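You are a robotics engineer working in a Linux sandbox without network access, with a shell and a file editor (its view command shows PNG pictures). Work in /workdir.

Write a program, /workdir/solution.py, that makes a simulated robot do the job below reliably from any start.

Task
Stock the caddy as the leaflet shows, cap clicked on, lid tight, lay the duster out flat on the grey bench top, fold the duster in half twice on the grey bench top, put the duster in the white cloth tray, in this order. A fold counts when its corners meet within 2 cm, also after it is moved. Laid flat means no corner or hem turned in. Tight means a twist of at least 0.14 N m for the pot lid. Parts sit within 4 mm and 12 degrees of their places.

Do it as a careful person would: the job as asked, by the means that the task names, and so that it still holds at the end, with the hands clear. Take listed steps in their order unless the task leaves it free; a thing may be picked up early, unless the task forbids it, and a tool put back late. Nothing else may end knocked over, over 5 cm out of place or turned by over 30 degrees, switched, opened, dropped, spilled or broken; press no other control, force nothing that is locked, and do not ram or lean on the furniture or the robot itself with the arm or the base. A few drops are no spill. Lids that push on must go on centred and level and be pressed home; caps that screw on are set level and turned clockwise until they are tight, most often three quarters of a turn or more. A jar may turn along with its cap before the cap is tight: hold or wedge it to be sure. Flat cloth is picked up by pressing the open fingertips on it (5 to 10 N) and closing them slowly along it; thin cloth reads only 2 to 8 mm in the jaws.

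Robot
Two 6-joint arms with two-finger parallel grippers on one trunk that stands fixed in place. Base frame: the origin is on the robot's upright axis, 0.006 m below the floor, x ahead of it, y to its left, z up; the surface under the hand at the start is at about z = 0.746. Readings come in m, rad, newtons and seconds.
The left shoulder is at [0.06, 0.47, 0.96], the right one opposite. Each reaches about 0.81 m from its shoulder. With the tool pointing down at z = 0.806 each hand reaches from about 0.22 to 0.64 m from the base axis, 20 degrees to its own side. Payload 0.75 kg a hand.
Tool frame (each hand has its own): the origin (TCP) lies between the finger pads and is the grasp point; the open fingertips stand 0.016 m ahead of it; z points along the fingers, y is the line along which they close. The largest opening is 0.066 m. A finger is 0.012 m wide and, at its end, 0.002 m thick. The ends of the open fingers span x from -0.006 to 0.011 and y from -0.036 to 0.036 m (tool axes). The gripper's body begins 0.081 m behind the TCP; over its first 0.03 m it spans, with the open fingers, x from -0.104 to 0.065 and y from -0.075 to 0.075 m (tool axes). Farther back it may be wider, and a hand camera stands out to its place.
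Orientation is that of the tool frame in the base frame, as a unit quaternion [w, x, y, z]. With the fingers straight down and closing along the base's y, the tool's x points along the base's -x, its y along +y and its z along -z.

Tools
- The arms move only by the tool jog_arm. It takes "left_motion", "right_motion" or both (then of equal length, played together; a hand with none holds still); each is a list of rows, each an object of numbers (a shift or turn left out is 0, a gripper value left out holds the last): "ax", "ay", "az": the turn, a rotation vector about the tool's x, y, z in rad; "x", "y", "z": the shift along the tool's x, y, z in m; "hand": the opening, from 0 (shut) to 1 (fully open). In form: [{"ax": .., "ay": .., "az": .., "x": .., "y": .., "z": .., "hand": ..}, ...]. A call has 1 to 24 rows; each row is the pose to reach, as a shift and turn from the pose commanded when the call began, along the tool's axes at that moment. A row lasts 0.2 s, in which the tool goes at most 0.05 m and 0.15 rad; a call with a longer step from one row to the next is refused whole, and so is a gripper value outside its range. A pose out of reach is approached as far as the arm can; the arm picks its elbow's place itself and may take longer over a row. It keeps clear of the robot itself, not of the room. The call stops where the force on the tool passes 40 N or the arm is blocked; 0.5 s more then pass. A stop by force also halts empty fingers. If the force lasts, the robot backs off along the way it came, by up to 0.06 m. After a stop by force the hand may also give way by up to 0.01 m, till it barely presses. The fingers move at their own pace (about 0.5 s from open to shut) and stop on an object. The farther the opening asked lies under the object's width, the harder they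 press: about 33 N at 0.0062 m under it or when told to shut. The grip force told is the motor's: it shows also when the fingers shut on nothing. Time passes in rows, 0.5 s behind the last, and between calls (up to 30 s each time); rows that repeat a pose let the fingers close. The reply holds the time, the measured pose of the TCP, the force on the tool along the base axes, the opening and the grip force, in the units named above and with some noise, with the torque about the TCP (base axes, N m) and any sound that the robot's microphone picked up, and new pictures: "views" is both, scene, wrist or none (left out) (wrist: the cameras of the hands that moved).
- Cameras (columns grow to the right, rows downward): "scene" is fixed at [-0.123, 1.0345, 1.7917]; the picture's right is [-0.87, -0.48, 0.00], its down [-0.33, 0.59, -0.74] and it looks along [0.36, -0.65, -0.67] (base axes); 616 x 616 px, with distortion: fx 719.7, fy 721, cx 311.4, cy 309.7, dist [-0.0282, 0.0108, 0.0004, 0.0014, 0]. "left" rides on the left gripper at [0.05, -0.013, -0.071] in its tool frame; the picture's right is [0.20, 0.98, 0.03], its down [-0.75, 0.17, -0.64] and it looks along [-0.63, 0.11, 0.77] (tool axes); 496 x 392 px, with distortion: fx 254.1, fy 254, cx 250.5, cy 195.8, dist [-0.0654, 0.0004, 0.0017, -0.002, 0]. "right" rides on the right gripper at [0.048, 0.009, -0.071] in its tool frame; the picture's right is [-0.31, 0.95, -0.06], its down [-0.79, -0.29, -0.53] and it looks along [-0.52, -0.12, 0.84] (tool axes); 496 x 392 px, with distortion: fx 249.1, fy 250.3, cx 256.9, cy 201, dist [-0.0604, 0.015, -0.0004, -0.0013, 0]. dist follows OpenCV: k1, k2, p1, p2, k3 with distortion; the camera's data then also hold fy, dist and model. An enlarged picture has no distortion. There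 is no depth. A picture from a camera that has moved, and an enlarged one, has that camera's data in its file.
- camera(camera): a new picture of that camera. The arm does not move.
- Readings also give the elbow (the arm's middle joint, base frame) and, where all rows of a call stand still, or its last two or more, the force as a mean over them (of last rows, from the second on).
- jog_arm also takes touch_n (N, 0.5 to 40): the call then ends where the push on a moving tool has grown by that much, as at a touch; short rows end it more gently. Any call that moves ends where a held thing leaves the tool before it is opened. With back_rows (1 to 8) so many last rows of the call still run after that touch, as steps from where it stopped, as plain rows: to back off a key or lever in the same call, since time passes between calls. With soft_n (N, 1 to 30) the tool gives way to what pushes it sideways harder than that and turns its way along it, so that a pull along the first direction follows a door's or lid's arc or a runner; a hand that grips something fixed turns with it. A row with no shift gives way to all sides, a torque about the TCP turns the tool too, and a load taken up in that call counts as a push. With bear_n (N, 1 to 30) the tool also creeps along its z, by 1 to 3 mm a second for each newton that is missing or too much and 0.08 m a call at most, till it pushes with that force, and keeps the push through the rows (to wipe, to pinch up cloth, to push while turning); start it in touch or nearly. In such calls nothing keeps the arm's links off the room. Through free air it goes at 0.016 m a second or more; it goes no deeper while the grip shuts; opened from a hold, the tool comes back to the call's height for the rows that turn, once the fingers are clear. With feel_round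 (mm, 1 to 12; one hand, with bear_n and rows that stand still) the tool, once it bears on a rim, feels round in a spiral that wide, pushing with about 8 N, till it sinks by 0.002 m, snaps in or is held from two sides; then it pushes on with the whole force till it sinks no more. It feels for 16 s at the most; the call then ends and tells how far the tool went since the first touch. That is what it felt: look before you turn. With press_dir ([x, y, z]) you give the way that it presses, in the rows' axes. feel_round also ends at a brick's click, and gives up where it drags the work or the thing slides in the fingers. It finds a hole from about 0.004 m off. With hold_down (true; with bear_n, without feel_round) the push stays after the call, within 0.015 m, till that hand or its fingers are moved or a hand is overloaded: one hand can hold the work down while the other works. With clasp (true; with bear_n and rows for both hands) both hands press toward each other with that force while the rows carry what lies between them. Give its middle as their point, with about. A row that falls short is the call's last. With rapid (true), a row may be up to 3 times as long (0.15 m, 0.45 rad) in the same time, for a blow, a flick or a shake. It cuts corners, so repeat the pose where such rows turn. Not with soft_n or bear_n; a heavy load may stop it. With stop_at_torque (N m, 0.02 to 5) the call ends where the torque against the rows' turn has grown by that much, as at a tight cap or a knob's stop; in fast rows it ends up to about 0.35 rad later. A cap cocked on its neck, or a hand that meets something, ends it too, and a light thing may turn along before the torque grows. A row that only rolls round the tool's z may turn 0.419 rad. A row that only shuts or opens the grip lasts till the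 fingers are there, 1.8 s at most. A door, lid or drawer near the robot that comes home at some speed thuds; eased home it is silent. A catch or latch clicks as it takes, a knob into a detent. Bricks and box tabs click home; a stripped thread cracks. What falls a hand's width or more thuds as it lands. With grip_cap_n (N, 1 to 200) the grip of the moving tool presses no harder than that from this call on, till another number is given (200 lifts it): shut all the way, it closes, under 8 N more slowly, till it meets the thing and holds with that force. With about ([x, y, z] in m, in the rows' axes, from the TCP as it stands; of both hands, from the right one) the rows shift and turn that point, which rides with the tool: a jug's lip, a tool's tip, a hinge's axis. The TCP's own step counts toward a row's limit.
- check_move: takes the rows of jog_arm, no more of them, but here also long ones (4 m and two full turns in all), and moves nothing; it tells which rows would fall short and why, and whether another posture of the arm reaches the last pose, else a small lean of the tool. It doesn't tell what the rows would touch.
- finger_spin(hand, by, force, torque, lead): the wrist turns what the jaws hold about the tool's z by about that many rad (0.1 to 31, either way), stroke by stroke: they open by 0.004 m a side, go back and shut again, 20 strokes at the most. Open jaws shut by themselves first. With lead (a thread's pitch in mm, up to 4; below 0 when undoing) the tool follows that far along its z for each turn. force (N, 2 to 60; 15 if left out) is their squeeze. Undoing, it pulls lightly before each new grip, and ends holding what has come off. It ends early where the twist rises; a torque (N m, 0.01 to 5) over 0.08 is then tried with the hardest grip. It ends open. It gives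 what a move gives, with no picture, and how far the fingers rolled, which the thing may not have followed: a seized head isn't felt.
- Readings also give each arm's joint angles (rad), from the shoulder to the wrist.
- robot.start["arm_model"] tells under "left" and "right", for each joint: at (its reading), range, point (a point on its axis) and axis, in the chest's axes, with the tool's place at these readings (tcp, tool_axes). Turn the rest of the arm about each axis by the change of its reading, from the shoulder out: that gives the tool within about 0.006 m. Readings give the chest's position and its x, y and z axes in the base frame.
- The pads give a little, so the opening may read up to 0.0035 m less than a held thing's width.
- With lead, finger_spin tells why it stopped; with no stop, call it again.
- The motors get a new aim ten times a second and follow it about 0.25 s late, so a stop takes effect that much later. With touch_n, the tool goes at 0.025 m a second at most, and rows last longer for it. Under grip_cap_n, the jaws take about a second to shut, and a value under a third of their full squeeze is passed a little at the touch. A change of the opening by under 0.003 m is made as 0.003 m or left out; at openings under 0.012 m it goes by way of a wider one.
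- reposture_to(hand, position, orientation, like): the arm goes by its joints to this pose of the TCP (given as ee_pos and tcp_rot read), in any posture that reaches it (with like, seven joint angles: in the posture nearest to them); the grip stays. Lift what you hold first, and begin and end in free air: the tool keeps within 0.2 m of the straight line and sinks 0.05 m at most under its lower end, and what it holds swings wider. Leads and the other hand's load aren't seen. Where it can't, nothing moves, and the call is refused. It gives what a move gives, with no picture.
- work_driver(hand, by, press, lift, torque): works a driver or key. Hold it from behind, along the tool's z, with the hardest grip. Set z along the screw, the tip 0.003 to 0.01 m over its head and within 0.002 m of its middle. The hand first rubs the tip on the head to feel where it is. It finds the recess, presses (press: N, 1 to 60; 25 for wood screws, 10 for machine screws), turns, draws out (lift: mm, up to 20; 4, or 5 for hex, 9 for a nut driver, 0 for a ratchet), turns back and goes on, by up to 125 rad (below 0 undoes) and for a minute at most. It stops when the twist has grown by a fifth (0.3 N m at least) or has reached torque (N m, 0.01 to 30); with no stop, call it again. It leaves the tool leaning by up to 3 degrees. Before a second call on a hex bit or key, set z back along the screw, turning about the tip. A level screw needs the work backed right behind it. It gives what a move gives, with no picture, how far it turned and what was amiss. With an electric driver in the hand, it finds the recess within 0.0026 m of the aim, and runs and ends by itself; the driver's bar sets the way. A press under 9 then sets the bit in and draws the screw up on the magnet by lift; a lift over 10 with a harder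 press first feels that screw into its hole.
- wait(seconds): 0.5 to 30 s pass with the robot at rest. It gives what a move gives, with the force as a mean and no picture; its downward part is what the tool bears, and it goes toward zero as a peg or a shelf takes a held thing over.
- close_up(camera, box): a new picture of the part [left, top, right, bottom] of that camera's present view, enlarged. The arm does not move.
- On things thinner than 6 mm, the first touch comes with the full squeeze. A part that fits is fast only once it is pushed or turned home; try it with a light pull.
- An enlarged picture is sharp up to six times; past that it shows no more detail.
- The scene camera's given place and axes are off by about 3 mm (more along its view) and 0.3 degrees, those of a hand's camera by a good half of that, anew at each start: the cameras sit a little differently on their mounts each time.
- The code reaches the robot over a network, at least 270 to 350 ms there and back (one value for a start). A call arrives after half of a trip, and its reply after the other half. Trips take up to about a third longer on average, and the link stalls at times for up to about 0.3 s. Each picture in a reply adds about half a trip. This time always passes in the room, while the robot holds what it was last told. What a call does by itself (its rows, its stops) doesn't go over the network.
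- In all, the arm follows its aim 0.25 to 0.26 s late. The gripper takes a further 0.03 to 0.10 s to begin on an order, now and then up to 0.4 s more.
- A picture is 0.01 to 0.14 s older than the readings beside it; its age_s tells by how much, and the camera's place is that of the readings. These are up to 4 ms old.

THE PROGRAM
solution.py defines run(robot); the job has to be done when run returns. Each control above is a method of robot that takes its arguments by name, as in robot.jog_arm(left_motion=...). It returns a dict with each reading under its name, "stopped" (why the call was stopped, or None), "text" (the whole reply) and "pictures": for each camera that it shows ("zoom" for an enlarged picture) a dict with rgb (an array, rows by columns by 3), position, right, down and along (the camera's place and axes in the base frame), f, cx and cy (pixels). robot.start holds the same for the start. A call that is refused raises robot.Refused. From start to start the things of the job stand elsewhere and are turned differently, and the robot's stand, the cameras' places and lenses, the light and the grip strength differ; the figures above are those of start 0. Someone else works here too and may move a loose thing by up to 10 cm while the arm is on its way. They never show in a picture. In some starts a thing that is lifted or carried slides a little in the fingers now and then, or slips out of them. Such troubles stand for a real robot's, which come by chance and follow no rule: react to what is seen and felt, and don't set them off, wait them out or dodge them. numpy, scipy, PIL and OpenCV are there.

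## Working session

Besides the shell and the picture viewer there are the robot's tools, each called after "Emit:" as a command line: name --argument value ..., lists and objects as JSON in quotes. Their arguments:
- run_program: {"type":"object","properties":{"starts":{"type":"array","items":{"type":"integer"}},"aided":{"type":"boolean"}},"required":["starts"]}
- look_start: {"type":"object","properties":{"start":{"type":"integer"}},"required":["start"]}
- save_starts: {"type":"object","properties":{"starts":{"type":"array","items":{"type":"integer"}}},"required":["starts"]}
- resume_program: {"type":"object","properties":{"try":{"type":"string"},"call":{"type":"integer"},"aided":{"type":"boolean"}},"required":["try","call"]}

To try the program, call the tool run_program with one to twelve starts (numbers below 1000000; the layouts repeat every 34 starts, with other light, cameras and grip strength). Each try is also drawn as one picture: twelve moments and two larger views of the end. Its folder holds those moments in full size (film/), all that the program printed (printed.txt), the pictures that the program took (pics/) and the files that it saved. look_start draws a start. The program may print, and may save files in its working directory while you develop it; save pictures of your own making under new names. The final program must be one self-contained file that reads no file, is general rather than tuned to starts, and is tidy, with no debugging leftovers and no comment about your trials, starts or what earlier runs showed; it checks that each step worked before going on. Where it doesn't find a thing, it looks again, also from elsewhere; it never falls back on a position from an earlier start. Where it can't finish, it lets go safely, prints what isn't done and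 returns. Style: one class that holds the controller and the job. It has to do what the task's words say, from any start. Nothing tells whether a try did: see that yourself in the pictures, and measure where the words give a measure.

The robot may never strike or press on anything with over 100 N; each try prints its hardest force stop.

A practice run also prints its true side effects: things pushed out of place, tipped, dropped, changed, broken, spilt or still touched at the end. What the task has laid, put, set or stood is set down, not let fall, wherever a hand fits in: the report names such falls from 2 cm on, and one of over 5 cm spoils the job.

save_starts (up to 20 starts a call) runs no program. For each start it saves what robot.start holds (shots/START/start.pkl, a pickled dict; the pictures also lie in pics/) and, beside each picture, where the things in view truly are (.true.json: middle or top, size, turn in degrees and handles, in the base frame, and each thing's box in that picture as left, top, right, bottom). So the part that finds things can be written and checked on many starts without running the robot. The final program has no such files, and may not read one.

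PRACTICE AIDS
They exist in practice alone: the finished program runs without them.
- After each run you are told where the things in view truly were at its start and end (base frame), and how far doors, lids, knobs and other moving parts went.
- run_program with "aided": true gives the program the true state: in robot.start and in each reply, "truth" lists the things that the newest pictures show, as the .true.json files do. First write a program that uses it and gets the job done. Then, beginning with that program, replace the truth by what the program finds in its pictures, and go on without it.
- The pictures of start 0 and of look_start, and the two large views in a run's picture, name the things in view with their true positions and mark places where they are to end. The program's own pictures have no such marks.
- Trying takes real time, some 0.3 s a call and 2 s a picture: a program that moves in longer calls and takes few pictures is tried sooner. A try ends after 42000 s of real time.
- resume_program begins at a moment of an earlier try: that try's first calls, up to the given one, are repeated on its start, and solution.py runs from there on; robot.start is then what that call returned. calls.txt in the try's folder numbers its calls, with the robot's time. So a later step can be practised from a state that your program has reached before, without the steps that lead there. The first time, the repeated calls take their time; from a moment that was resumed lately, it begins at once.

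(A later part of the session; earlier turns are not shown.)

```bash
cd /workdir && sed -n 1,400p src/70_cloth.py
```

```text
    # ------------------------------------------------------------ room for the duster

    def towed(self, name, shift):
        """Where the caddy comes to stand when it is towed by the can or the pot's lid; it swings in behind them."""
        hitch, caddy = self.seat(name)[:3, 3], self.place["caddy"]
        swerve = wrap(bearing(shift) - bearing(hitch - caddy[:3, 3])) * (1 - np.exp(-length(shift) / 0.14))
        return shifted(hinge(about_z(swerve), hitch) @ caddy, shift)

    def towing(self, name, shift):
        """How to tow the caddy by the can or the pot's lid: (tool pose, opening) or None."""
        hand, here, skip = self.stocker, self.place["caddy"], (name, SEATS[name][0])
        holds = [self.best_hold(hand, (name, grip_of(TOW_AT[name], lean)), skip) for lean in LEANS]
        self.move_caddy(self.towed(name, shift))
        options = [(ease + later - 0.5 * np.arccos(-tool[2, 2]), tool, width) for ease, tool, width in filter(None, holds)
                   for later in [self.ease(hand, shifted(tool, shift), width, skip)] if later is not None
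                   and np.abs(self.posture(hand, tool) - self.posture(hand, shifted(tool, shift))).max() < 1.3]
        self.move_caddy(here)
        return max(options, key=lambda option: option[0])[1:] if options else None

    def tow_caddy(self, name, shift, tool, width):
        hand, before = self.stocker, self.seat(name)[:3, 3]
        self.travel(hand, self.posture(hand, shifted(tool, 0.085 * UP)), width)
        self.track_caddy(self.look(hand, self.caddy_corners()))
        tool = shifted(tool, self.seat(name)[:3, 3] - before)
        self.approach(hand, tool, (0.01, 0.0))
        self.close_on(hand, name, self.seat(name))
        self.held[hand] = None
        self.lost["caddy"] = self.place["caddy"][:3, 3]
        self.slide(hand, shifted(tool, shift + 0.025 * unit(shift)), 0.01, touching=True)
        self.note('towed', name, shift, (self.tool(hand) - shifted(tool, shift))[:3, 3] * 1000, self.force(hand))  #D
        self.move_caddy(self.towed(name, shift))
        self.slide(hand, self.tool(hand), touching=True)
        self.set_jaws(hand, width)
        self.slide(hand, shifted(self.tool(hand), 0.09 * UP))
        self.refind_caddy()
        del self.lost["caddy"]
        self.note('   now', self.place["caddy"][:3, 3], [(n, self.true(n)['centre'][2], self.true(n)['tilt'], self.true(n)['yaw']) for n in ('can', 'oil', 'cap', 'lid', 'pot', 'caddy') if self.true(n)])  #D

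    def tows(self):
        """The tows that keep the caddy on the bench and clear of the other things: (part to hold, shift)."""
        for name, way in itertools.product(TOW_AT, np.arange(-5, 6) * 0.15):
            for far in np.arange(0.04, 0.33, 0.03):
                shift = far * np.sign(HOLES[SEATS[name][0]][0]) * heading(bearing(self.place["caddy"][:, 0]) + way)
                edge = even_ring(self.caddy_corners(self.towed(name, shift))[:4], 0.02)
                if self.bench_margin(edge).min() < 0.03 or any(distance_to(thing, self.place[thing], edge).min() < 0.03
                                                               for thing in {"leaflet", "tray", "rest"} & set(self.place)):
                    break
                yield name, shift

    def choose_site(self, tows):
        """Choose where the duster is to lie flat; gives the tow that makes room for it there, or None."""
        shapes = DUSTER_SIZE, DUSTER_SIZE[[1, 0, 2]], 0.4 * DUSTER_SIZE
        ring = np.vstack([even_ring(box_corners(size)[:4], 0.0447) + 0.02 * (size[0] > size[1]) * EX for size in shapes])
        sites = np.array([pose(about_z(yaw), spot) for yaw in np.arange(-3, 4) * 0.1
                          for spot in level_grid(np.array([0.44, -0.02, self.level]), 0.15, 0.015).reshape(-1, 3)
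                          if abs(spot[0] - 0.44) < 0.07])
        rims = ring @ sites[:, :3, :3].transpose(0, 2, 1) + sites[:, None, :3, 3]

        def room(name, frame, enough):
            gaps = distance_to(name, frame, rims.reshape(-1, 3) + 0.003 * UP).reshape(len(sites), -1)
            return -np.maximum(enough - gaps.min(1), 0) ** 2

        reach = np.max([length(flat(sites[:, :3, 3] + sites[:, :3, :3] @ [0.11, -0.145 * SENSE[hand], 0] - SHOULDER[hand]))
                        for hand in HANDS], 0)
        merit = (sum(room(name, self.place[name], 0.07) for name in ("tray", "rest", "leaflet") if name in self.place)
                 - 2 * np.maximum(0.035 - self.bench_margin(rims).min(1), 0) ** 2 - 0.5 * np.maximum(reach - 0.58, 0) ** 2
                 - 3 * np.maximum(0.265 - rims[..., 0].min(1), 0) ** 2)
        options = []
        for name, shift in [("can", np.zeros(3)), *tows]:
            caddy = self.towed(name, shift)
            total = merit + 0.6 * room("caddy", caddy, 0.12)
            cost = 0.0006 * shift.any() + 0.003 * length(shift) + 0.001 * length(caddy[:3, 0] - self.place["caddy"][:3, 0])
            options.append((total.max() - cost, name, shift, sites[total.argmax()]))
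        for score, name, shift, self.site in sorted(options, key=lambda option: -option[0]):
            self.note('site', score * 1e3, shift, self.site[:3, 3], bearing(self.site[:, 0]))  #D
            if not shift.any():
                return None
            towing = self.towing(name, shift)
            if towing:
                return name, shift, *towing

    def clear_site(self):
        """Draw the caddy aside while it is in the duster's way."""
        for left in range(3, -1, -1):
            tow = self.choose_site(self.tows() if left else ())
            if not tow:
                return
            self.tow_caddy(*tow)

    def return_caddy(self, home):
        """Draw the caddy back to where it stood."""
        def astray(frame):
            return length(self.caddy_corners(frame) - self.caddy_corners(home)).mean()

        for _ in range(3):
            tows = sorted((tow for tow in self.tows() if astray(self.towed(*tow)) < astray(self.place["caddy"]) - 0.02),
                          key=lambda tow: astray(self.towed(*tow)))
            tow = next(((*tow, *towing) for tow in tows[:20] for towing in [self.towing(*tow)] if towing), None)
            if tow:
                self.tow_caddy(*tow)

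    # ------------------------------------------------------------ handling cloth

    def cloth_chart(self, views, grid):
        """For places on the bench: 1 where the duster shows, -1 where a view shows bare ground, else 0."""
        cloth, bare = 0.0, 0.0
        for view in views:
            share, (_, saturation, value) = tint(view, "cloth").copy(), cv2.split(view["hsv"])
            for name in {"rest", "oil", "rod", "brush"} & set(self.place):
                hull = cv2.convexHull(project(view, self.extent(name, margin=0.004)).clip(-9999, 9999).astype(np.int32))
                cv2.fillConvexPoly(share, hull * (np.abs(hull).max() < 9999), 0)
            pixels, printed = project(view, grid), self.on_leaflet(view, grid.reshape(-1, 3)).reshape(grid.shape[:-1])
            cloth = np.maximum(cloth, sample(share, pixels) * ~printed)
            bare = np.maximum(bare, sample(cv2.erode(ramp(value, 0.64, 0.76) * ramp(saturation, 0.28, 0.18), np.ones((3, 3))), pixels))
        return cloth * (1 - bare) - bare

    def see_duster(self):
        """The duster's rim on the bench, as both hands' cameras see it from above."""
        for half in (0.3, 0.45, 0.45, 0.3):
            centre, goals = flat(self.place["duster"][:3, 3]) + self.level * UP, {}
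            for hand in HANDS:
                aside = centre - 0.1 * SENSE[hand] * EY
                q = self.outlook(hand, aside, 0.4, SENSE[hand] * np.pi / 2 - bearing(aside - SHOULDER[hand]))
                goals[hand] = self.resting_posture(hand) if q is None else q
            self.go(goals, {"left": OPENING, "right": 0.022})
            views, grid = [self.look(hand) for hand in HANDS], level_grid(centre, half, 0.0015)
            rim = rim_of(np.maximum(self.cloth_chart(views, grid + 0.002 * UP), 0), grid)
            if rim is not None:
                self.place["duster"] = pose(self.place["duster"][:3, :3], (rim.min(0) + rim.max(0)) / 2)
                if length(self.place["duster"][:3, 3] - centre) < 0.08:
                    self.cloth_note(views, rim)  #D
                    return rim
        raise RuntimeError("the duster was not found")

    def tips(self, hand):
        """The pose of the fingertips."""
        return self.tool(hand) @ pose(np.eye(3), TIPS)

    def next_posture(self, hand, tips, last):
        """The posture a step from the last that has the fingertips at a pose, turned from it as little as the joints allow."""
        def misfit(q):
            return six_of(inverse(tips) @ self.tool(hand, q) @ pose(np.eye(3), TIPS)) * np.repeat([1.0, 100.0], 3)

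        q, last = self.posture(hand, tips @ pose(np.eye(3), -TIPS)), np.clip(last, *SWEEP_RANGE)
        low, high = np.clip([last - 0.3, last + 0.3], *SWEEP_RANGE)
        return q if ((low < q) & (q < high)).all() else least_squares(misfit, last, bounds=(low, high), ftol=1e-4).x

    def joint_rows(self, rows):
        """The joint paths that take the fingertips through rows of stances."""
        paths = {hand: [] for hand in rows[0]}
        for stances, (hand, path) in itertools.product(rows, paths.items()):
            path.append(self.next_posture(hand, stances[hand], [self.q[hand], *path][-1]))
        return paths

    def sweep(self, stops, step=0.02, widths=None, touching=True):
        """Move the fingertips of one or both hands, in step, through some poses."""
        stops = [{hand: self.tips(hand) for hand in stops[0]}, *stops]
        moves = np.array([[six_of(inverse(a[hand]) @ b[hand]) for hand in a] for a, b in zip(stops, stops[1:])])
        rows = np.r_[0, np.cumsum(np.maximum(length(moves[..., :3]) / 0.12, length(moves[..., 3:]) / step).max(1) + 1e-6)]
        parts = np.interp(self.eased(rows[-1]) * rows[-1], rows, range(len(rows)))
        self.follow(self.joint_rows([{hand: between(stops[i][hand], stops[i + 1][hand], part - i) for hand in stops[0]}
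                                     for part in parts for i in [min(int(part), len(moves) - 1)]]), widths, touching)

    def stances(self, hand, spot, ways, moves=()):
        """Poses of fingertips that stand level round a spot, close along one of some ways and can make some moves.

        Gives (merit, the pose and those that it moves to), the best first.
        """
        options = []
        for way, flip, lean in itertools.product(np.atleast_2d(ways), (-1, 1), np.arange(-6, 7) * 0.14):
            path = [move @ pose(pointing_down(bearing(way) + flip * np.pi / 2, lean), spot) for move in (np.eye(4), *moves)]
            tools = [tips @ pose(np.eye(3), -TIPS) for tips in path]
            eases = list(itertools.takewhile(lambda ease: ease is not None, (self.ease(hand, tool, 0.05, ()) for tool in tools)))
            if len(eases) == len(tools) and np.abs(np.diff([self.posture(hand, tool) for tool in tools], axis=0)).max(initial=0) < 2.6:
                options.append((np.mean(eases) - 0.6 * abs(lean) - 0.3 * SENSE[hand] * path[0][1, 0], path))
        return sorted(options, key=lambda option: -option[0])

    def postures(self, stances):
        return {hand: self.posture(hand, tips @ pose(np.eye(3), -TIPS)) for hand, tips in stances.items()}

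    def pair_up(self, options):
        """The best stances of both hands that keep them apart: (merit, poses) or None."""
        for pair in sorted(itertools.product(*options.values()), key=lambda pair: -pair[0][0] - pair[1][0])[:400]:
            stops = [dict(zip(options, stop)) for stop in zip(pair[0][1], pair[1][1])]
            if all(self.hand_gap(self.postures(stop)) > 0.025 for stop in stops):
                return pair[0][0] + pair[1][0], stops[0]
        return None

    def press(self, rows, widths, force):
        """Take the fingertips through rows of stances and openings while they bear on the bench."""
        aims = {hand: self.lead(hand, path) + [self.strain(hand, q, force * ramp(i, -1, 1)) for i, q in enumerate(path)]
                for hand, path in self.joint_rows(rows).items()}
        self.play(aims, dict.fromkeys(aims, widths))

    def stroke(self, stances, widths, force, outward=None):
        """Move the fingertips along the cloth: both alike, or the outward one while the other stays."""
        self.press([self.raised(stances, 0.0, outward, width / 2) for width in widths], widths, force)

    def holds_cloth(self, hand):
        return 0.0008 < self.width(hand) < 0.02

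    def check_hold(self, hands):
        if not all(map(self.holds_cloth, hands)):
            raise RuntimeError("the duster slipped out of the fingers")

    @staticmethod
    def raised(stances, height, moves=None, part=1.0):
        return {hand: shifted(tips, height * UP + part * (moves or {}).get(hand, 0.0)) for hand, tips in stances.items()}

    def hover_over(self, stances, width, beside=False):
        """Go to some poses of the fingertips; a hand that goes alone sends the other away, unless it is to work beside it."""
        goals = {hand: self.posture(hand, self.within_reach(hand, tips[:3, :3], tips[:3, 3])) for hand, tips in stances.items()}
        if len(goals) == 1 and not beside:
            return self.travel(*goals.popitem(), width)
        self.go(goals, dict.fromkeys(goals, width))

    def take_aim(self, stances, rim):
        """Come over some stances and correct them by how each hand's own camera sees the duster's rim."""
        self.hover_over(self.raised(stances, 0.03, {hand: tips[:3, 2] for hand, tips in stances.items()}, -0.1), OPENING)
        edges, aimed = [(rim[::2] + 0.002 * UP, unit(np.roll(rim, -3, 0) - np.roll(rim, 3, 0))[::2], "cloth")], {}
        for hand, tips in stances.items():
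            view = self.look(hand)
            frame = fit_pose([view], lambda eye: edges, np.eye(4), [0, 0, 0, 0.004, 0.004, 0], (0.016, 0.012, 0.008))[0]
            grid = level_grid(tips[:3, 3], 0.012, 0.003)
            self.note('aim', hand, frame[:2, 3] * 1000, sample(tint(view, "cloth"), project(view, grid)).mean()); self.draw(view, lambda eye: edges, frame, 'aim')  #D
            if sample(tint(view, "cloth"), project(view, grid)).mean() < 0.3:
                raise RuntimeError("the duster is not where it was")
            aimed[hand] = frame @ tips
        return aimed

    def touch_down(self, stances, width, height=0.016):
        self.sweep([self.raised(stances, height)], 0.025, dict.fromkeys(stances, width), False)
        self.sweep([self.raised(stances, 0.002)], 0.008)

    def gather(self, stances, width, force, outward=None):
        """Shut the fingertips along the cloth: from both sides, or from outward to a finger that stays."""
        widths = np.r_[width, np.linspace(width, 0, 8)]
        self.stroke(stances, widths, force, outward)
        if max(map(self.width, stances)) > 0.012:
            self.press([stances] * 2, 0.0, force)
        self.press([self.raised(stances, 0.004)] * 2, 0.0, 0.0)
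        for hand in stances: self.note('pinch', hand, width, force, self.width(hand), self.force(hand), (self.tips(hand) - stances[hand])[:3, 3] * 1000, stances[hand][:2, 3] * 1000, 'lean', np.arccos(-stances[hand][2, 2]))  #D

    def pinch(self, stances, width, force, outward):
        """Take hold of flat cloth; a hand that stays empty tries again, wider and harder."""
        empty = stances
        for more, tilt in ((0.0, 0.0), (2.0, 0.035), (4.0, -0.07)):
            empty = {hand: tips @ pose(turn(tilt * EX), 0) for hand, tips in empty.items()}
            self.touch_down(self.raised(empty, 0.0, outward, width / 2), width)
            self.gather(empty, width, force + more, outward)
            empty = {hand: tips for hand, tips in empty.items() if not self.holds_cloth(hand)}
            if not empty:
                break
            self.stroke(empty, np.linspace(0, width, 5), 2.0, outward)
            width = min(width + 0.006, OPENING)
        self.check_hold(stances)

    def rub(self, stances, frame, goal, width, force):
        """Draw and turn the fingertips, and the cloth under them, along the bench as a frame goes to a goal."""
        step = six_of(inverse(frame) @ goal)
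        parts = np.r_[0, 0, self.eased(max(length(step[3:]) / 0.014, length(step[:3]) / 0.09))]
        self.touch_down(stances, width)
        self.press([{hand: between(frame, goal, part) @ inverse(frame) @ tips for hand, tips in stances.items()}
                    for part in parts], width, force)
        self.sweep([self.raised({hand: self.tips(hand) for hand in stances}, 0.07)], touching=False)

    # ------------------------------------------------------------ spreading

    def site_corner(self, hand, side, inset=0.0):
        """A corner of the site: side is -1 for the near edge and 1 for the far one."""
        return carry(self.site, (DUSTER_SIZE / 2 - inset) * [side, -SENSE[hand], 0])

    def draw_corner(self, rim, jobs, pinned=False):
        """Of some jobs, each a point of the rim and a goal, do the longest: slide that corner of the duster there.

        If it is to be pinned, the other hand holds its far end down meanwhile.
        """
        options = []
        for (index, goal), hand in itertools.product(jobs, HANDS):
            inward = unit(rim[index - 15] + rim[(index + 15) % len(rim)] - 2 * rim[index])
            spot = rim[index] + 0.014 * inward
            options += [(merit + 10 * length(goal - spot) - 0.5 * abs(path[0][:3, 1] @ inward), hand, path[0], goal - spot)
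                        for merit, path in self.stances(hand, spot, ANY_WAY, [pose(np.eye(3), part * (goal - spot)) for part in (0.5, 1.0)])
                        if not pinned or SENSE[hand] * (spot - rim.mean(0))[1] < 0]
        if not options:
            raise RuntimeError("the duster is out of reach")
        _, hand, tips, move = max(options, key=lambda option: option[0])
        self.note('PULL', hand, tips[:2, 3], move[:2], pinned)  #D
        self.pulls += 1
        self.take_aim({hand: tips}, rim)
        self.place["duster"] = shifted(self.place["duster"], move / 2)
        end = rim[(rim @ move).argmin()]
        pair = pinned and self.pair_up({hand: [(0.0, [tips])], OTHER[hand]: self.stances(
            OTHER[hand], end + 0.02 * unit(rim.mean(0) - end), ANY_WAY)})
        if pair:
            pin = {OTHER[hand]: pair[1][OTHER[hand]]}
            self.hover_over(self.raised(pair[1], 0.07), 0.012)
            self.touch_down(pair[1], 0.012)
            self.press([pin] * 3, 0.012, 7.0)
        self.rub({hand: tips}, tips, shifted(tips, move), 0.012, 3.0)
        if pair:
            self.sweep([self.raised(pin, 0.07)], touching=False)

    def pull_out(self, rim):
        """Draw an end of a heap's near side toward its corner of the site, and farther if the heap has not opened."""
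        inset = 0.035 - 0.02 * np.clip(self.pulls - 1, 0, 2) * EY
        self.draw_corner(rim, [((rim @ self.site[:3, :3] @ [-1.0, -0.6 * SENSE[hand], 0]).argmax(), self.site_corner(hand, -1, inset))
                               for hand in HANDS], self.pulls > 2 and ring_area(rim) < 0.6 * DUSTER_SIZE[:2].prod())

    @staticmethod
    def corner_hold(hand, tips, outward, way, hanging, twist=0.0):
        """The orientation of a hand that has pinched a corner along its diagonal, as the duster lies (0) or hangs (1).

        The hem leads along a way.  A twist above zero tightens the hem, one below zero the duster's side.
        """
        aside = -SENSE[hand] * np.sign(way[0]) * np.cross(UP, way)
        diagonal = unit((1 - twist) * way + (1 + twist) * aside)
        return (turn((hanging * np.pi / 2 + max(twist, 0.0)) * np.cross(way, UP))
                @ turn(hanging * np.pi / 2 * np.cross(UP, diagonal)) @ swing(outward, diagonal) @ tips[:3, :3])

    def hems(self, rim, widths):
        """Pairs of corners that may end a hem of one of some widths, the likeliest first.

        A heap is best taken by its near side, and a duster that has been spread by its best
        hem, since hanging opens what is at the bottom.  Chance keeps a vain choice from lasting.
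        """
        options, spread = [], ramp(ring_area(rim) / DUSTER_SIZE[:2].prod(), 0.62, 0.8) if not self.hangs else 1.0
        for first, second in itertools.permutations(rim_corners(rim), 2):
            apart, inward = length(second[0] - first[0]), unit(np.cross(UP, second[0] - first[0]))
            ahead, aside, _ = inward @ self.site[:3, :3]
            beyond = -((rim - first[0]) @ inward).min()
            bent = length(np.linspace(first[0], second[0], 20)[:, None] - rim).min(1).mean()
            as_hem = (first[3] + second[3] + 1.5 * np.exp(-((apart + 0.005 - widths) / 0.022) ** 2).max() - 60 * bent
                      + 0.15 * ahead + 0.3 * aside ** 2 * (len(widths) > 1) + self.random.normal(0, min(0.07 * self.hangs, 0.4)))
            score = spread * as_hem + (1 - spread) * (2 * ahead + 1.5 * ramp(apart, 0.22, 0.27) - 1) - 25 * beyond
            if widths.min() - 0.045 < apart < 0.37 and beyond < 0.06 and score > 0.9 - 0.2 * self.pulls:
                options.append((score, first, second))
                self.note('hem', score, first[0][:2], first[3], second[0][:2], second[3])  #D
        return [option[1:] for option in sorted(options, key=lambda option: -option[0])]

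    def hem_grips(self, rim, first, second):
        """How to take a hem by its corners: stances, the ways to the tips and the side of the site for it; or None."""
        inward, options, outward = unit(np.cross(UP, second[0] - first[0])), {}, {}
        side, apart = 1 if inward @ self.site[:3, 0] < -0.5 else -1, length(first[0] - second[0])
        for hand, (tip, hem, flank, square) in zip(HANDS[::-side], [(first[0], first[2], first[1], first[3]), second]):
            if square < 0.4:
                hem, flank = unit(first[0] + second[0] - 2 * tip), inward
            spots = tip + 0.02 * hem + 0.016 * flank + np.outer(np.arange(0, 0.02, 0.002), hem + flank)
            outward[hand] = -unit(hem + flank)
            spot = spots[np.minimum(ring_depth(rim, spots), 0.012).argmax()] - 0.027 * outward[hand]
            goal = carry(self.site, [0.11 * side, -SENSE[hand] * (apart / 2 - 0.03), 0])
            options[hand] = self.stances(hand, spot, outward[hand], [pose(np.eye(3), 0.027 * outward[hand])] + [
                shifted(hinge(self.corner_hold(hand, np.eye(4), outward[hand], side * self.site[:3, 0], hanging), spot),
                        goal - spot + hanging * 0.2 * (UP - side * self.site[:3, 0])) for hanging in (1, 0)])
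        pair = self.pair_up(options)
        self.note('grips', side, first[0][:2], second[0][:2], [len(s) for s in options.values()], bool(pair))  #D
        return pair and (pair[1], outward, side)

    def reach_hem(self, rim, widths):
        """How to take the best hem in reach; or None, after a pull that brings one into reach or into sight."""
        hems = self.hems(rim, widths)[:3]
        for corners in hems:
            grips = self.hem_grips(rim, *corners)
            if grips:
                return grips
        for near, far in (sorted((corner[0] for corner in corners), key=lambda tip: tip[0]) for corners in hems):
            if far[0] - near[0] > 0.15 and self.pulls < 2:
                return self.draw_corner(rim, [(length(rim - near).argmin(), near + 0.075 * unit((rim.mean(0) - near) * EY))])
        return self.pull_out(rim)

    def span(self):
        return length(self.tips("left")[:3, 3] - self.tips("right")[:3, 3])

    def hem_poses(self, line, span, back, height, hanging, twist=0.0):
        """The poses of fingertips that hold a hem so far back from a frame's y axis, where it is to lie, and so high."""
        poses, (stances, outward, side) = {}, self.hem
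        for hand in HANDS:
            spot = carry(line, [-side * (HEM_INSET + back), -SENSE[hand] * span / 2, height])
            for part in np.linspace(hanging, 0, 8):
                poses[hand] = pose(self.corner_hold(hand, stances[hand], outward[hand], side * line[:3, 0], part, twist), spot)
                q = self.posture(hand, self.within_reach(hand, poses[hand][:3, :3], spot))
                if (self.clearance(hand, q, 0.0, ("duster", "bench")) > 0.012
                        and carry(self.tool(hand, q), hand_points(0.0))[:, 2].min() > self.level + min(0.015, height - 0.01)):
                    break
            if part < hanging: self.note('   less hanging', hand, back, height, hanging, part)  #D
        return poses

    def hem_line(self, depth=DUSTER_SIZE[0]):
        """Where on the site the held hem is to lie when so much cloth hangs from it."""
        spare, side = (depth - DUSTER_SIZE[0]) / 2, self.hem[2]
        return self.site @ pose(np.eye(3), [side * (DUSTER_SIZE[0] + spare - 0.024) / 2 - 0.012 + (side > 0) * spare / 2,
                                            np.clip(-self.site[1, 3], -spare, spare), 0])

    def hang(self, rim, stances, outward, side):
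        """Lift the duster by two corners and stretch the hem between them; gives the span of the hands."""
        self.hem = stances, outward, side
        self.pinch(self.take_aim(stances, rim), 0.036, 4.5, {hand: 1.5 * way for hand, way in outward.items()})
        self.snap('pinched', self.place["duster"][:3, 3], (0.3, 0.36, 0.02))  #D
        span, reached, line = np.clip(self.span() - 0.015, 0.18, 0.27), 0.0, self.hem_line()
```

```bash
cd /workdir && sed -n 400,770p src/70_cloth.py
```

```text
        span, reached, line = np.clip(self.span() - 0.015, 0.18, 0.27), 0.0, self.hem_line()
        self.place["duster"] = self.site
        lifted, aloft = self.raised(stances, 0.08), self.hem_poses(line, span, 0.16, 0.36, 1, -0.15)
        midway = {hand: pose(between(lifted[hand], aloft[hand], 0.6)[:3, :3], (lifted[hand] + aloft[hand])[:3, 3] / 2) for hand in HANDS}
        apart = (midway["right"] - midway["left"])[:3, 3]
        midway = self.raised(midway, 0.06, {hand: SENSE[hand] * unit(apart) for hand in HANDS}, (span - length(apart)) / 2)
        try:
            self.sweep([lifted, midway, aloft], 0.025)
        except RuntimeError:
            if self.tips("left")[2, 3] < midway["left"][2, 3]:
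                self.sweep([lifted, self.raised(stances, 0.01)])
            raise
        while span < 0.31 and self.span() > reached + 0.008:
            self.check_hold(HANDS)
            span, reached = min(span + 0.015, 0.31), self.span()
            self.sweep([self.hem_poses(line, span, 0.16, 0.36, 1, -0.15)])
            self.note('   span', span, self.span(), self.force('left'), self.force('right'))  #D
        self.snap('hanging', self.site[:3, 3], (0.2, 0.4, 0.38))  #D
        self.check_hold(HANDS)
        return self.span()

    def fling(self, line, span, depth, back, way):
        """Swing the hanging duster, so that its lower hem lands so far back from a line with its edge pointing on that way."""
        rows = [self.hem_poses(line, span, back + way * lead, depth + rise, 1, -0.15) for lead, rise in SWING]
        self.sweep(rows[:1], 0.02)
        self.follow(self.joint_rows(rows[1:]), touching=True, rapid=True)
        self.snap('flung', self.site[:3, 3], (0.36, 0.4, 0.1))  #D

    def lay_hem(self, line, span, stops):
        """Bring the held hem by way of some stops down to a line, and stroke its corners out."""
        stops = [*stops, (0.004, 0.025, 0.35, 0.15), (0.0, 0.004, 0)]
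        self.sweep([self.hem_poses(line, span, *stop) for stop in stops], 0.016)
        self.snap('down', line[:3, 3], (0.3, span + 0.1, 0.02))  #D
        ends, side = self.hem_poses(line, span, 0.0, 0.0, 0), self.hem[2]
        ways = {hand: unit(side * line[:3, 0] - SENSE[hand] * line[:3, 1]) for hand in HANDS}
        self.stroke(ends, np.r_[0, np.linspace(0, 0.042, 7), 0.042], 3.0, ways)
        self.sweep([self.raised(ends, 0.07, ways, 0.021)], touching=False)

    def shed_duster(self):
        """Part the hands, and lay down what they still hold of the duster, drawing it toward the site's near corners."""
        if self.hand_gap({}) < 0.02:
            way = unit(flat(np.subtract(*(carry(self.tool(hand), -0.1 * UP) for hand in HANDS))))
            self.sweep([{hand: shifted(self.tips(hand), 0.01 * UP - 0.025 * SENSE[hand] * way) for hand in HANDS}])
        holds = {hand: self.tips(hand) for hand in HANDS if self.holds_cloth(hand)}
        if any(tips[2, 3] > self.level + 0.07 for tips in holds.values()):
            stops = [{hand: pose(swing(tips[:3, 2], -UP) @ tips[:3, :3], self.site_corner(hand, side, 0.085) + way)
                      for hand, tips in holds.items()} for side, way in ((1, 0.25 * UP), (-1, 0.015 * UP - 0.04 * EX))]
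            for hand in set(HANDS) - set(holds):
                self.go({hand: self.resting_posture(hand, away_from=carry(self.site, box_corners((0.3, 0.3, 0.3))))}, {})
            self.sweep(stops, 0.025)

    def spread(self, rim):
        """Hang the duster by a hem and draw it over the site; a heap with no hem is pulled wider."""
        grips = self.reach_hem(rim, DUSTER_SIZE[:2])
        if not grips:
            return
        self.folds, self.hangs, self.pulls = 0, self.hangs + 1, 0
        span = self.hang(rim, *grips)
        depth = DUSTER_SIZE[int(span < 0.26)]
        self.note('LAY', depth)  #D
        self.fling(self.hem_line(depth), span, depth, depth - 0.024, 1)
        self.lay_hem(self.hem_line(depth), span, [(0.14, 0.13, 1), (0.09, 0.08, 0.85, 0.18), (0.025, 0.055, 0.6, 0.18)])

    # ------------------------------------------------------------ folding

    @staticmethod
    def lies_square(rim, folds):
        """Whether a rim is that of the duster with so many folds, with no corner or side dented."""
        box, (least, most, dent) = rim_box(rim), FOLDED[folds]
        sides = length(np.roll(box, -1, 0) - box).reshape(2, 2)
        return ((least < sides) & (sides < most)).all() and length(even_ring(box)[:, None] - rim).min(1).max() < dent

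    @staticmethod
    def frame_of(rim, way):
        """The middle of an oblong rim, with x along the sides that are nearest to a way."""
        box = rim_box(rim)
        sides = np.roll(box, -1, 0) - box
        along = max(unit(sides - np.roll(sides, 2, 0)), key=lambda side: side @ way)
        return pose(about_z(bearing(along)), box.mean(0))

    def track(self, line, side, width, doubt, cameras):
        """Where the end of the duster that lies along a frame's y axis has got to; None if its corners are not as they should be."""
        views, found = [], []
        for camera in cameras:
            views.append(self.look(camera, carry(line, box_corners((0.24, width + 0.14, 0))) if camera == "scene" else None))
        for end in (1, -1):
            def pattern(x, y):
                out, far = np.maximum(side * x, end * y), np.maximum(np.abs(x), np.abs(y))
                return -np.clip(out / 0.001, -1, 1) * (np.abs(out) < 0.009) * (far < 0.045)

            grid = level_grid(carry(line, [0, end * width / 2, 0.002]), doubt + 0.05, 0.001)
            allowed = length(grid - grid.mean((0, 1))) < doubt
            found.append(match_pattern(self.cloth_chart(views, grid), grid, pattern, 0.05,
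                                       bearing(line[:, 0]) + np.arange(-3, 4) * 0.07, allowed)[0])
        left, right = (frame[:3, 3] - 0.002 * UP for _, frame in found)
        self.note('cloth track', [round(float(f[0]), 2) for f in found], left[:2] * 1000, right[:2] * 1000, length(left - right), self.own())  #D
        if min(score for score, _ in found) < 0.7 or abs(length(left - right) - width) > 0.016:
            return None
        return pose(about_z(bearing(left - right) - np.pi / 2), (left + right) / 2)

    def fold_lengthwise(self, rim):
        """Hang the duster by a long hem, lay the other half down the other way up, and the held half back over it."""
        grips = self.reach_hem(rim, DUSTER_SIZE[1:2])
        if not grips:
            return
        span, side = self.hang(rim, *grips), grips[2]
        for _ in range(3):
            self.fling(self.hem_line(), span, DUSTER_SIZE[0], 0.015, -1)
            self.sweep([self.hem_poses(self.hem_line(), span, 0.22, 0.09, 1, -0.12)], 0.016)
            self.check_hold(HANDS)
            guess = self.hem_line() @ pose(np.eye(3), -0.055 * side * EX)
            line = self.track(guess, side, DUSTER_SIZE[1], 0.06, ("scene", *HANDS))
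            if line is not None:
                break
        else:
            line = guess
        for stops in ([(0.16, 0.11, 1), (0.1, 0.1, 0.7), (0.06, 0.08, 0.4, 0.1)], [(0.025, 0.055, 0.4, 0.18)]):
            self.sweep([self.hem_poses(line, span, *stop) for stop in stops], 0.016)
            found = self.track(line, side, DUSTER_SIZE[1], 0.04, ("scene", *HANDS))
            line = line if found is None else found
        self.lay_hem(line @ pose(np.eye(3), 0.005 * side * EX), span, [])
        self.place["duster"], self.folds = line @ pose(about_z(-side * np.pi / 2), -side * DUSTER_SIZE[0] / 4 * EX), 1

    @staticmethod
    def side_holds(corners, angle, out=0.0, height=0.0):
        """The poses of fingertips that hold a strip from the side, near its corners, as its end turns over by an angle."""
        holds, half = {}, DUSTER_SIZE[1] / 2
        rise = 0.002 + height + 0.004 * angle + 0.125 * np.sin(angle) + 0.033 * np.sin(angle) ** 4
        for hand, corner in corners.items():
            inward, upward = SENSE[hand] * EY, SENSE[hand] * UP
            along = unit(inward - 0.25 * EX)
            rotation = (about_y(min(angle, 0.9 * np.pi)) @ turn(0.77 * np.cos(angle) * np.cross(UP, inward))
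                        @ np.column_stack([np.cross(upward, along), upward, along]))
            holds[hand] = corner @ pose(rotation, (half - (half - 0.023) * np.cos(angle)) * EX
                                        + (SIDE_DEPTH[hand] - out) * inward + rise * UP)
        return holds

    def arch_stance(self, corner):
        """How the right hand stands over a strip's end, beside its left corner and leaning away from it; or None."""
        for _, (tips,) in self.stances("right", carry(corner, [0.028, -0.027, 0]), corner[:3, 0]):
            if carry(inverse(corner) @ tips, hand_points(0.02) - TIPS)[:, 1].max() < -0.013:
                return tips
        return None

    def folding_place(self):
        """Where on the site the once folded duster leaves both hands most room to turn its end over."""
        size, options = np.array([DUSTER_SIZE[1], DUSTER_SIZE[0] / 2, 0]), []
        for x, y, yaw in itertools.product(np.arange(0.42, 0.52, 0.015), np.arange(-4, 5) * 0.025, np.arange(-2, 3) * 0.15):
            frame = pose(about_z(yaw), [x, y, self.level])
            corners = {hand: frame @ pose(np.eye(3), size * [-0.5, -0.5 * SENSE[hand], 0]) for hand in HANDS}
            postures = [(hand, self.posture(hand, tips @ pose(np.eye(3), -TIPS))) for angle in np.linspace(0, np.pi, 7)
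                        for hand, tips in self.side_holds(corners, angle, *np.cos(angle) ** 8 * np.array([0.035, 0.005])).items()]
            rim = carry(frame, even_ring(box_corners(size)[:4], 0.034))
            room = min(self.bench_margin(rim).min(), *(distance_to(name, place, rim).min() for name, place in self.place.items()
                                                       if name != "duster"))
            spare = min(joint_room(q) for _, q in postures)
            if room > 0.006 and spare > -0.05:
                gap = min(self.clearance(hand, q, 0.03, ("duster", "bench")) for hand, q in postures)
                options.append((20 * min(gap, 0.03) + 5 * min(room, 0.025) + 2 * min(spare, 0.1)
                                - length(frame[:3, 3] - self.site[:3, 3]) - 0.2 * abs(yaw), gap, frame, corners["left"]))
        for _, gap, frame, corner in sorted(options, key=lambda option: -option[0]):
            if gap > 0.004 and self.arch_stance(corner) is not None:
                self.note('folding place', gap, frame[:2, 3], bearing(frame[:, 0]))  #D
                return frame
        raise RuntimeError("there is no room for the second fold")

    def swivel(self, rim, frame, goal):
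        """Slide and turn the folded duster with both hands, so that a frame on it comes as far toward a goal as they allow."""
        for part, apart in itertools.product((1.0, 0.6, 0.3), (0.11, 0.09)):
            end = pose(between(frame, goal, part)[:3, :3], goal[:3, 3])
            moves, way = [between(frame, end, half) @ inverse(frame) for half in (0.5, 1.0)], np.sign(frame[1, 0] + goal[1, 0]) * EX
            pair = self.pair_up({hand: self.stances(hand, carry(frame, -apart * SENSE[hand] * way), ANY_WAY, moves) for hand in HANDS})
            if pair:
                self.note('SWIVEL', part, apart)  #D
                self.take_aim(pair[1], rim)
                self.place["duster"] = end
                return self.rub(pair[1], frame, end, 0.03, 3.0)
        raise RuntimeError("the duster is out of reach")

    def take_sides(self, corners):
        """Take a strip's end from both sides: the open side through an arch that the other hand pushes up."""
        def opened(hand, out, ahead, height=0.0):
            tips = self.side_holds({hand: corners[hand]}, 0.0, out, height)[hand]
            return {hand: shifted(tips, ahead * corners[hand][:3, 0] + widths[0] / 2 * upper[hand])}

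        holds, widths = self.side_holds(corners, 0.0), np.r_[np.linspace(0.027, 0, 6), 0]
        upper = {hand: SENSE[hand] * tips[:3, 1] for hand, tips in holds.items()}
        stance = self.arch_stance(corners["left"])
        if stance is None:
            raise RuntimeError("the duster's corners are out of reach")
        along, left = corners["left"][:3, :2].T
        arch = {"right": pose(turn(-0.04 * left) @ stance[:3, :3], stance[:3, 3] + 0.002 * UP)}
        self.hover_over(self.raised(arch, 0.05), OPENING, True)
        self.touch_down(self.raised(arch, 0.002), OPENING)
        self.stroke(arch, np.r_[OPENING, OPENING, np.linspace(OPENING, 0.037, 5), 0.037], 3.0)
        ahead = (self.tips("right") - holds["left"])[:3, 3] @ along
        self.sweep([opened("left", 0.038, ahead, 0.008)], 0.015, {"left": widths[0]}, False)
        self.sweep([opened("left", 0.03, ahead), opened("left", 0.012, ahead)], 0.006)
        self.peek('left', ahead)  #D
        self.stroke(arch, np.linspace(0.037, OPENING, 4), 1.0)
        self.sweep([self.raised(arch, height, {"right": left}, -far) for height, far in ((0.03, 0.025), (0.06, 0.12))], touching=False)
        self.peek('left')  #D
        self.sweep([opened("left", 0.006, 0.035), opened("left", 0.0, 0.0)], 0.007)
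        self.peek('left')  #D
        self.stroke({"left": holds["left"]}, widths, 0.0, upper)
        self.peek('left')  #D
        self.check_hold(["left"])
        self.hover_over(opened("right", 0.04, 0.05, 0.02), widths[0], True)
        for deeper in (0.0, 0.006, 0.012):
            self.sweep([opened("right", 0.03, 0.025, 0.005), opened("right", 0.02, 0.05), opened("right", -deeper, 0.0)],
                       0.008, {"right": widths[0]})
            self.stroke(self.side_holds({"right": corners["right"]}, 0.0, -deeper), widths, 0.0, upper)
            self.peek('right', deeper)  #D
            if self.holds_cloth("right"):
                break
        self.check_hold(HANDS)

    def fold_across(self, rim):
        """Turn the once folded duster to lie end on, its open side to the left, and then its near end over onto the far one."""
        frame, goal = self.frame_of(rim, self.place["duster"][:3, 0]), self.folding_place()
        if np.abs(six_of(inverse(goal) @ frame) / [1, 1, 0.12, 0.02, 0.02, 1]).max() > 1:
            return self.swivel(rim, frame, goal)
        self.mark('turned')  #D
        box = rim_box(rim)
        corners = {hand: pose(frame[:3, :3], box[(box @ frame[:3, :3] @ [1, SENSE[hand], 0]).argmin()]) for hand in HANDS}
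        holds, angles = self.side_holds(corners, 0.0), np.linspace(0, np.pi, 13)
        corners = {hand: tips @ inverse(holds[hand]) @ corners[hand] for hand, tips in self.take_aim(holds, rim).items()}
        self.take_sides(corners)
        self.sweep([self.side_holds(corners, angle) for angle in angles[1:7]], 0.014)
        if not all(map(self.holds_cloth, HANDS)):
            self.sweep([self.side_holds(corners, angle, 0.0, 0.004) for angle in angles[5::-1]], 0.014)
            return self.sweep([self.side_holds(corners, 0.0, 0.05, 0.04)], 0.012, dict.fromkeys(HANDS, 0.02))
        end = frame @ pose(np.eye(3), np.abs(carry(inverse(frame), box)[:, 0]).mean() * EX)
        found = self.track(end, 1, DUSTER_SIZE[0] / 2, 0.04, ("scene", *HANDS))
        move = (shifted(end, -0.01 * end[:3, 0]) if found is None else found) @ pose(np.eye(3), [-0.002, 0.001, 0]) @ inverse(end)
        corners = {hand: move @ corner for hand, corner in corners.items()}
        self.place["duster"], self.folds = move @ frame @ pose(about_z(np.pi), DUSTER_SIZE[1] / 4 * EX), 2
        self.sweep([self.side_holds(corners, angle, 0.0, 0.014 * np.cos(angle) ** 4) for angle in angles[7:]], 0.014)
        for hand, height in (("right", 0.014), ("left", 0.004)):
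            self.peek(hand)  #D
            stops = [self.side_holds({hand: corners[hand]}, np.pi, out, height + 0.8 * out) for out in (0.0, 0.03, 0.07)]
            self.sweep(stops[:1], 0.008)
            self.stroke(stops[0], np.array([0.0, 0.014, 0.02, 0.02]), 0.0, {hand: -SENSE[hand] * stops[0][hand][:3, 1]})
            self.sweep(stops[1:], 0.012, touching=False)

    def fold_duster(self):
        """Lay the duster out flat and fold it twice; each look at it tells what is to be done next."""
        for _ in range(30):
            rim = self.see_duster()
            self.mark('seen')  #D
            if self.folds == 2 and self.lies_square(rim, 2):
                return
            if self.folds and self.lies_square(rim, 1):
                self.fold_across(rim)
            elif self.lies_square(rim, 0):
                self.fold_lengthwise(rim)
            else:
                self.spread(rim)
        raise RuntimeError("the duster is not folded")

    # ------------------------------------------------------------ putting away

    def find_tray(self):
        """Take the tray's place and turn from above."""
        if "tray" not in self.place:
            self.locate("tray")
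        guess = self.place["tray"]
        hand, outline = self.nearer_hand(guess[:3, 3]), outline_of("tray")
        views = [self.look("scene", self.extent("tray", margin=0.1))]
        if self.hover(hand, guess[:3, 3], 0.42):
            views.append(self.look(hand))
        centres = level_grid(guess[:3, 3], 0.11, 0.008).reshape(-1, 3)
        guesses = [frame @ pose(about_z(yaw), 0) for view in views for yaw in (0, np.pi / 2)
                   for _, frame in likely_poses(view, outline, centres, np.arange(0, np.pi, 0.08), 0.006)[:1]]
        score, frame = max((polish(views, outline, guess, [0, 0, 0.05, 0.008, 0.008, 0], 0 * UP) for guess in guesses),
                           key=lambda entry: entry[0])
        self.note('tray', score, self.miss('tray', frame), np.degrees(bearing(frame[:, 0])))  #D
        for view in views: self.draw(view, outline, frame, 'tray')  #D
        self.place["tray"] = frame

    def shove(self, rim, hand, goal):
        """Slide and turn the folded duster with one hand, as far toward a pose as the arm allows."""
        frame = self.frame_of(rim, self.place["duster"][:3, 0])
        step = six_of(inverse(frame) @ goal)
        for part in (1.0, 0.6, 0.3, 0.0):
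            goal = frame @ nudge(step * [0, 0, part, 1, 1, 0])
            moves = [between(frame, goal, part) @ inverse(frame) for part in (0.5, 1.0)]
            for _, path in self.stances(hand, frame[:3, 3], ANY_WAY, moves):
                stances = {hand: path[0]}
                self.take_aim(stances, rim)
                self.place["duster"] = goal
                return self.rub(stances, frame, goal, 0.06, 3.0)
        raise RuntimeError("the duster is out of reach")

    def towpath(self, nose, via):
        """The poses of the folded duster's nose as it is towed by way of a place into the middle of the tray."""
        middle = self.place["tray"][:3, 3]
        way = unit(middle - via)
        for _ in range(3):
            stops = np.array([nose[:3, 3], carry(nose, 0.04 * EX), via, middle + 0.07 * way])
            gone = np.r_[0, np.cumsum(length(np.diff(stops, axis=0)))]
            spots = np.transpose([np.interp(np.linspace(0, gone[-1], 40), gone, column) for column in stops.T])
            poses = [nose]
            for spot in spots[1:]:
                way = unit(spot - carry(poses[-1], -0.09 * EX))
                poses.append(pose(about_z(bearing(way)), spot))
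        return poses

    def tow_duster(self, rim, hand):
        """Take the folded duster by its last crease and draw it over the rim into the tray."""
        tray, frame = self.place["tray"], self.frame_of(rim, self.place["duster"][:3, 0])
        nose = frame @ pose(np.eye(3), (DUSTER_SIZE[1] / 4 - 0.036) * EX)
        vias = tray[:3, 3] + np.vstack([far * heading(np.arange(48) * np.pi / 24) for far in (0.06, 0.1, 0.15, 0.2)])
        paths = [self.towpath(nose, via) for via in vias
                 if length(flat(via - SHOULDER[hand])) < 0.72 and unit(tray[:3, 3] - via) @ unit(via - nose[:3, 3]) > -0.2]
        heights = 0.008 + 0.04 * ramp(np.arange(40), -1, 4) * ramp(np.arange(40), 39, 34)
        for path in sorted(paths, key=lambda path: abs(path[-1][:3, 0] @ tray[:3, 1]) + 30 * length(path[20][:3, 3] - path[19][:3, 3])):
            moves = [shifted(stop, height * UP) @ inverse(nose) for stop, height in zip(path, heights)]
            options = self.stances(hand, nose[:3, 3], nose[:3, 0], [shifted(move, 0.005 * UP) for move in moves[3::4]])
            if options:
                break
        else:
            raise RuntimeError("the tray is out of reach")
        self.note('tow', path[-1][:3, 0] @ tray[:3, 1], [p[:2, 3] for p in path[::13]], 'lean', np.arccos(-options[0][1][0][2, 2]))  #D
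        tips = shifted(self.take_aim({hand: options[0][1][0]}, rim)[hand], 0.005 * UP)
        self.pinch({hand: pose(turn(0.1 * nose[:3, 1]) @ tips[:3, :3], tips[:3, 3])}, 0.056, 3.0, {hand: 0.5 * nose[:3, 0]})
        self.snap('gripped', frame[:3, 3], (0.3, 0.2, 0.04))  #D
        self.place["duster"] = pose(path[-1][:3, :3], tray[:3, 3])
        self.sweep([{hand: move @ tips} for move in moves], 0.016)
        self.play({hand: [self.aim[hand]] * 3}, {hand: 0.04})
        self.sweep([self.raised({hand: self.tips(hand)}, 0.08)], touching=False)

    def see_in_tray(self, hand):
        """The duster's rim as a hand's camera sees it from above, if its middle is in the tray."""
        middle = self.place["tray"][:3, 3] + TRAY_FLOOR * UP
        if not self.hover(hand, middle, 0.36):
            raise RuntimeError("the tray is out of reach")
        view, grid = self.look(hand), level_grid(middle + 0.008 * UP, 0.24, 0.0015)
        self.place["tray"] = polish([view], outline_of("tray"), self.place["tray"], [0, 0, 0.03, 0.004, 0.004, 0], 0 * UP)[1]
        rim = rim_of(np.maximum(self.cloth_chart([view], grid), 0), grid - 0.008 * UP)
        if rim is not None: self.cloth_note([view], rim)  #D
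        return rim if rim is not None and length(rim.mean(0) - middle) < 0.08 else None

    def put_away(self):
        """Turn the folded duster's last crease toward the tray, tow it in and slide it clear of the walls."""
        self.find_tray()
        hand, tray = self.nearer_hand(self.place["tray"][:3, 3]), self.place["tray"]
        start = carry(self.site, [-0.01, -0.06 * SENSE[hand], 0])
        entry = min(carry(tray, [0.12 * EX, -0.12 * EX]), key=lambda end: length(end - start))
        start = pose(about_z(bearing(entry - start)), start)
        for _ in range(8):
            rim = self.see_in_tray(hand) if length(self.place["duster"][:3, 3] - tray[:3, 3]) < 0.1 else None
            if rim is not None:
                tray = self.place["tray"]
                self.note('in tray', outside_box(*carry(inverse(tray), rim).T[:2], TRAY_SIZE).max())  #D
                if outside_box(*carry(inverse(tray), rim).T[:2], TRAY_SIZE).max() < -0.006:
                    return
                self.shove(rim, hand, tray @ pose(about_z(np.pi * (tray[:3, 0] @ self.place["duster"][:3, 0] < 0)), 0))
                continue
            rim = self.see_duster()
            miss = six_of(inverse(start) @ self.frame_of(rim, self.place["duster"][:3, 0]))
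            if abs(miss[2]) < 0.3 and length(miss[3:]) < 0.04:
                self.tow_duster(rim, hand)
            else:
                self.shove(rim, hand, start)
        raise RuntimeError("the duster is not in the tray")
```

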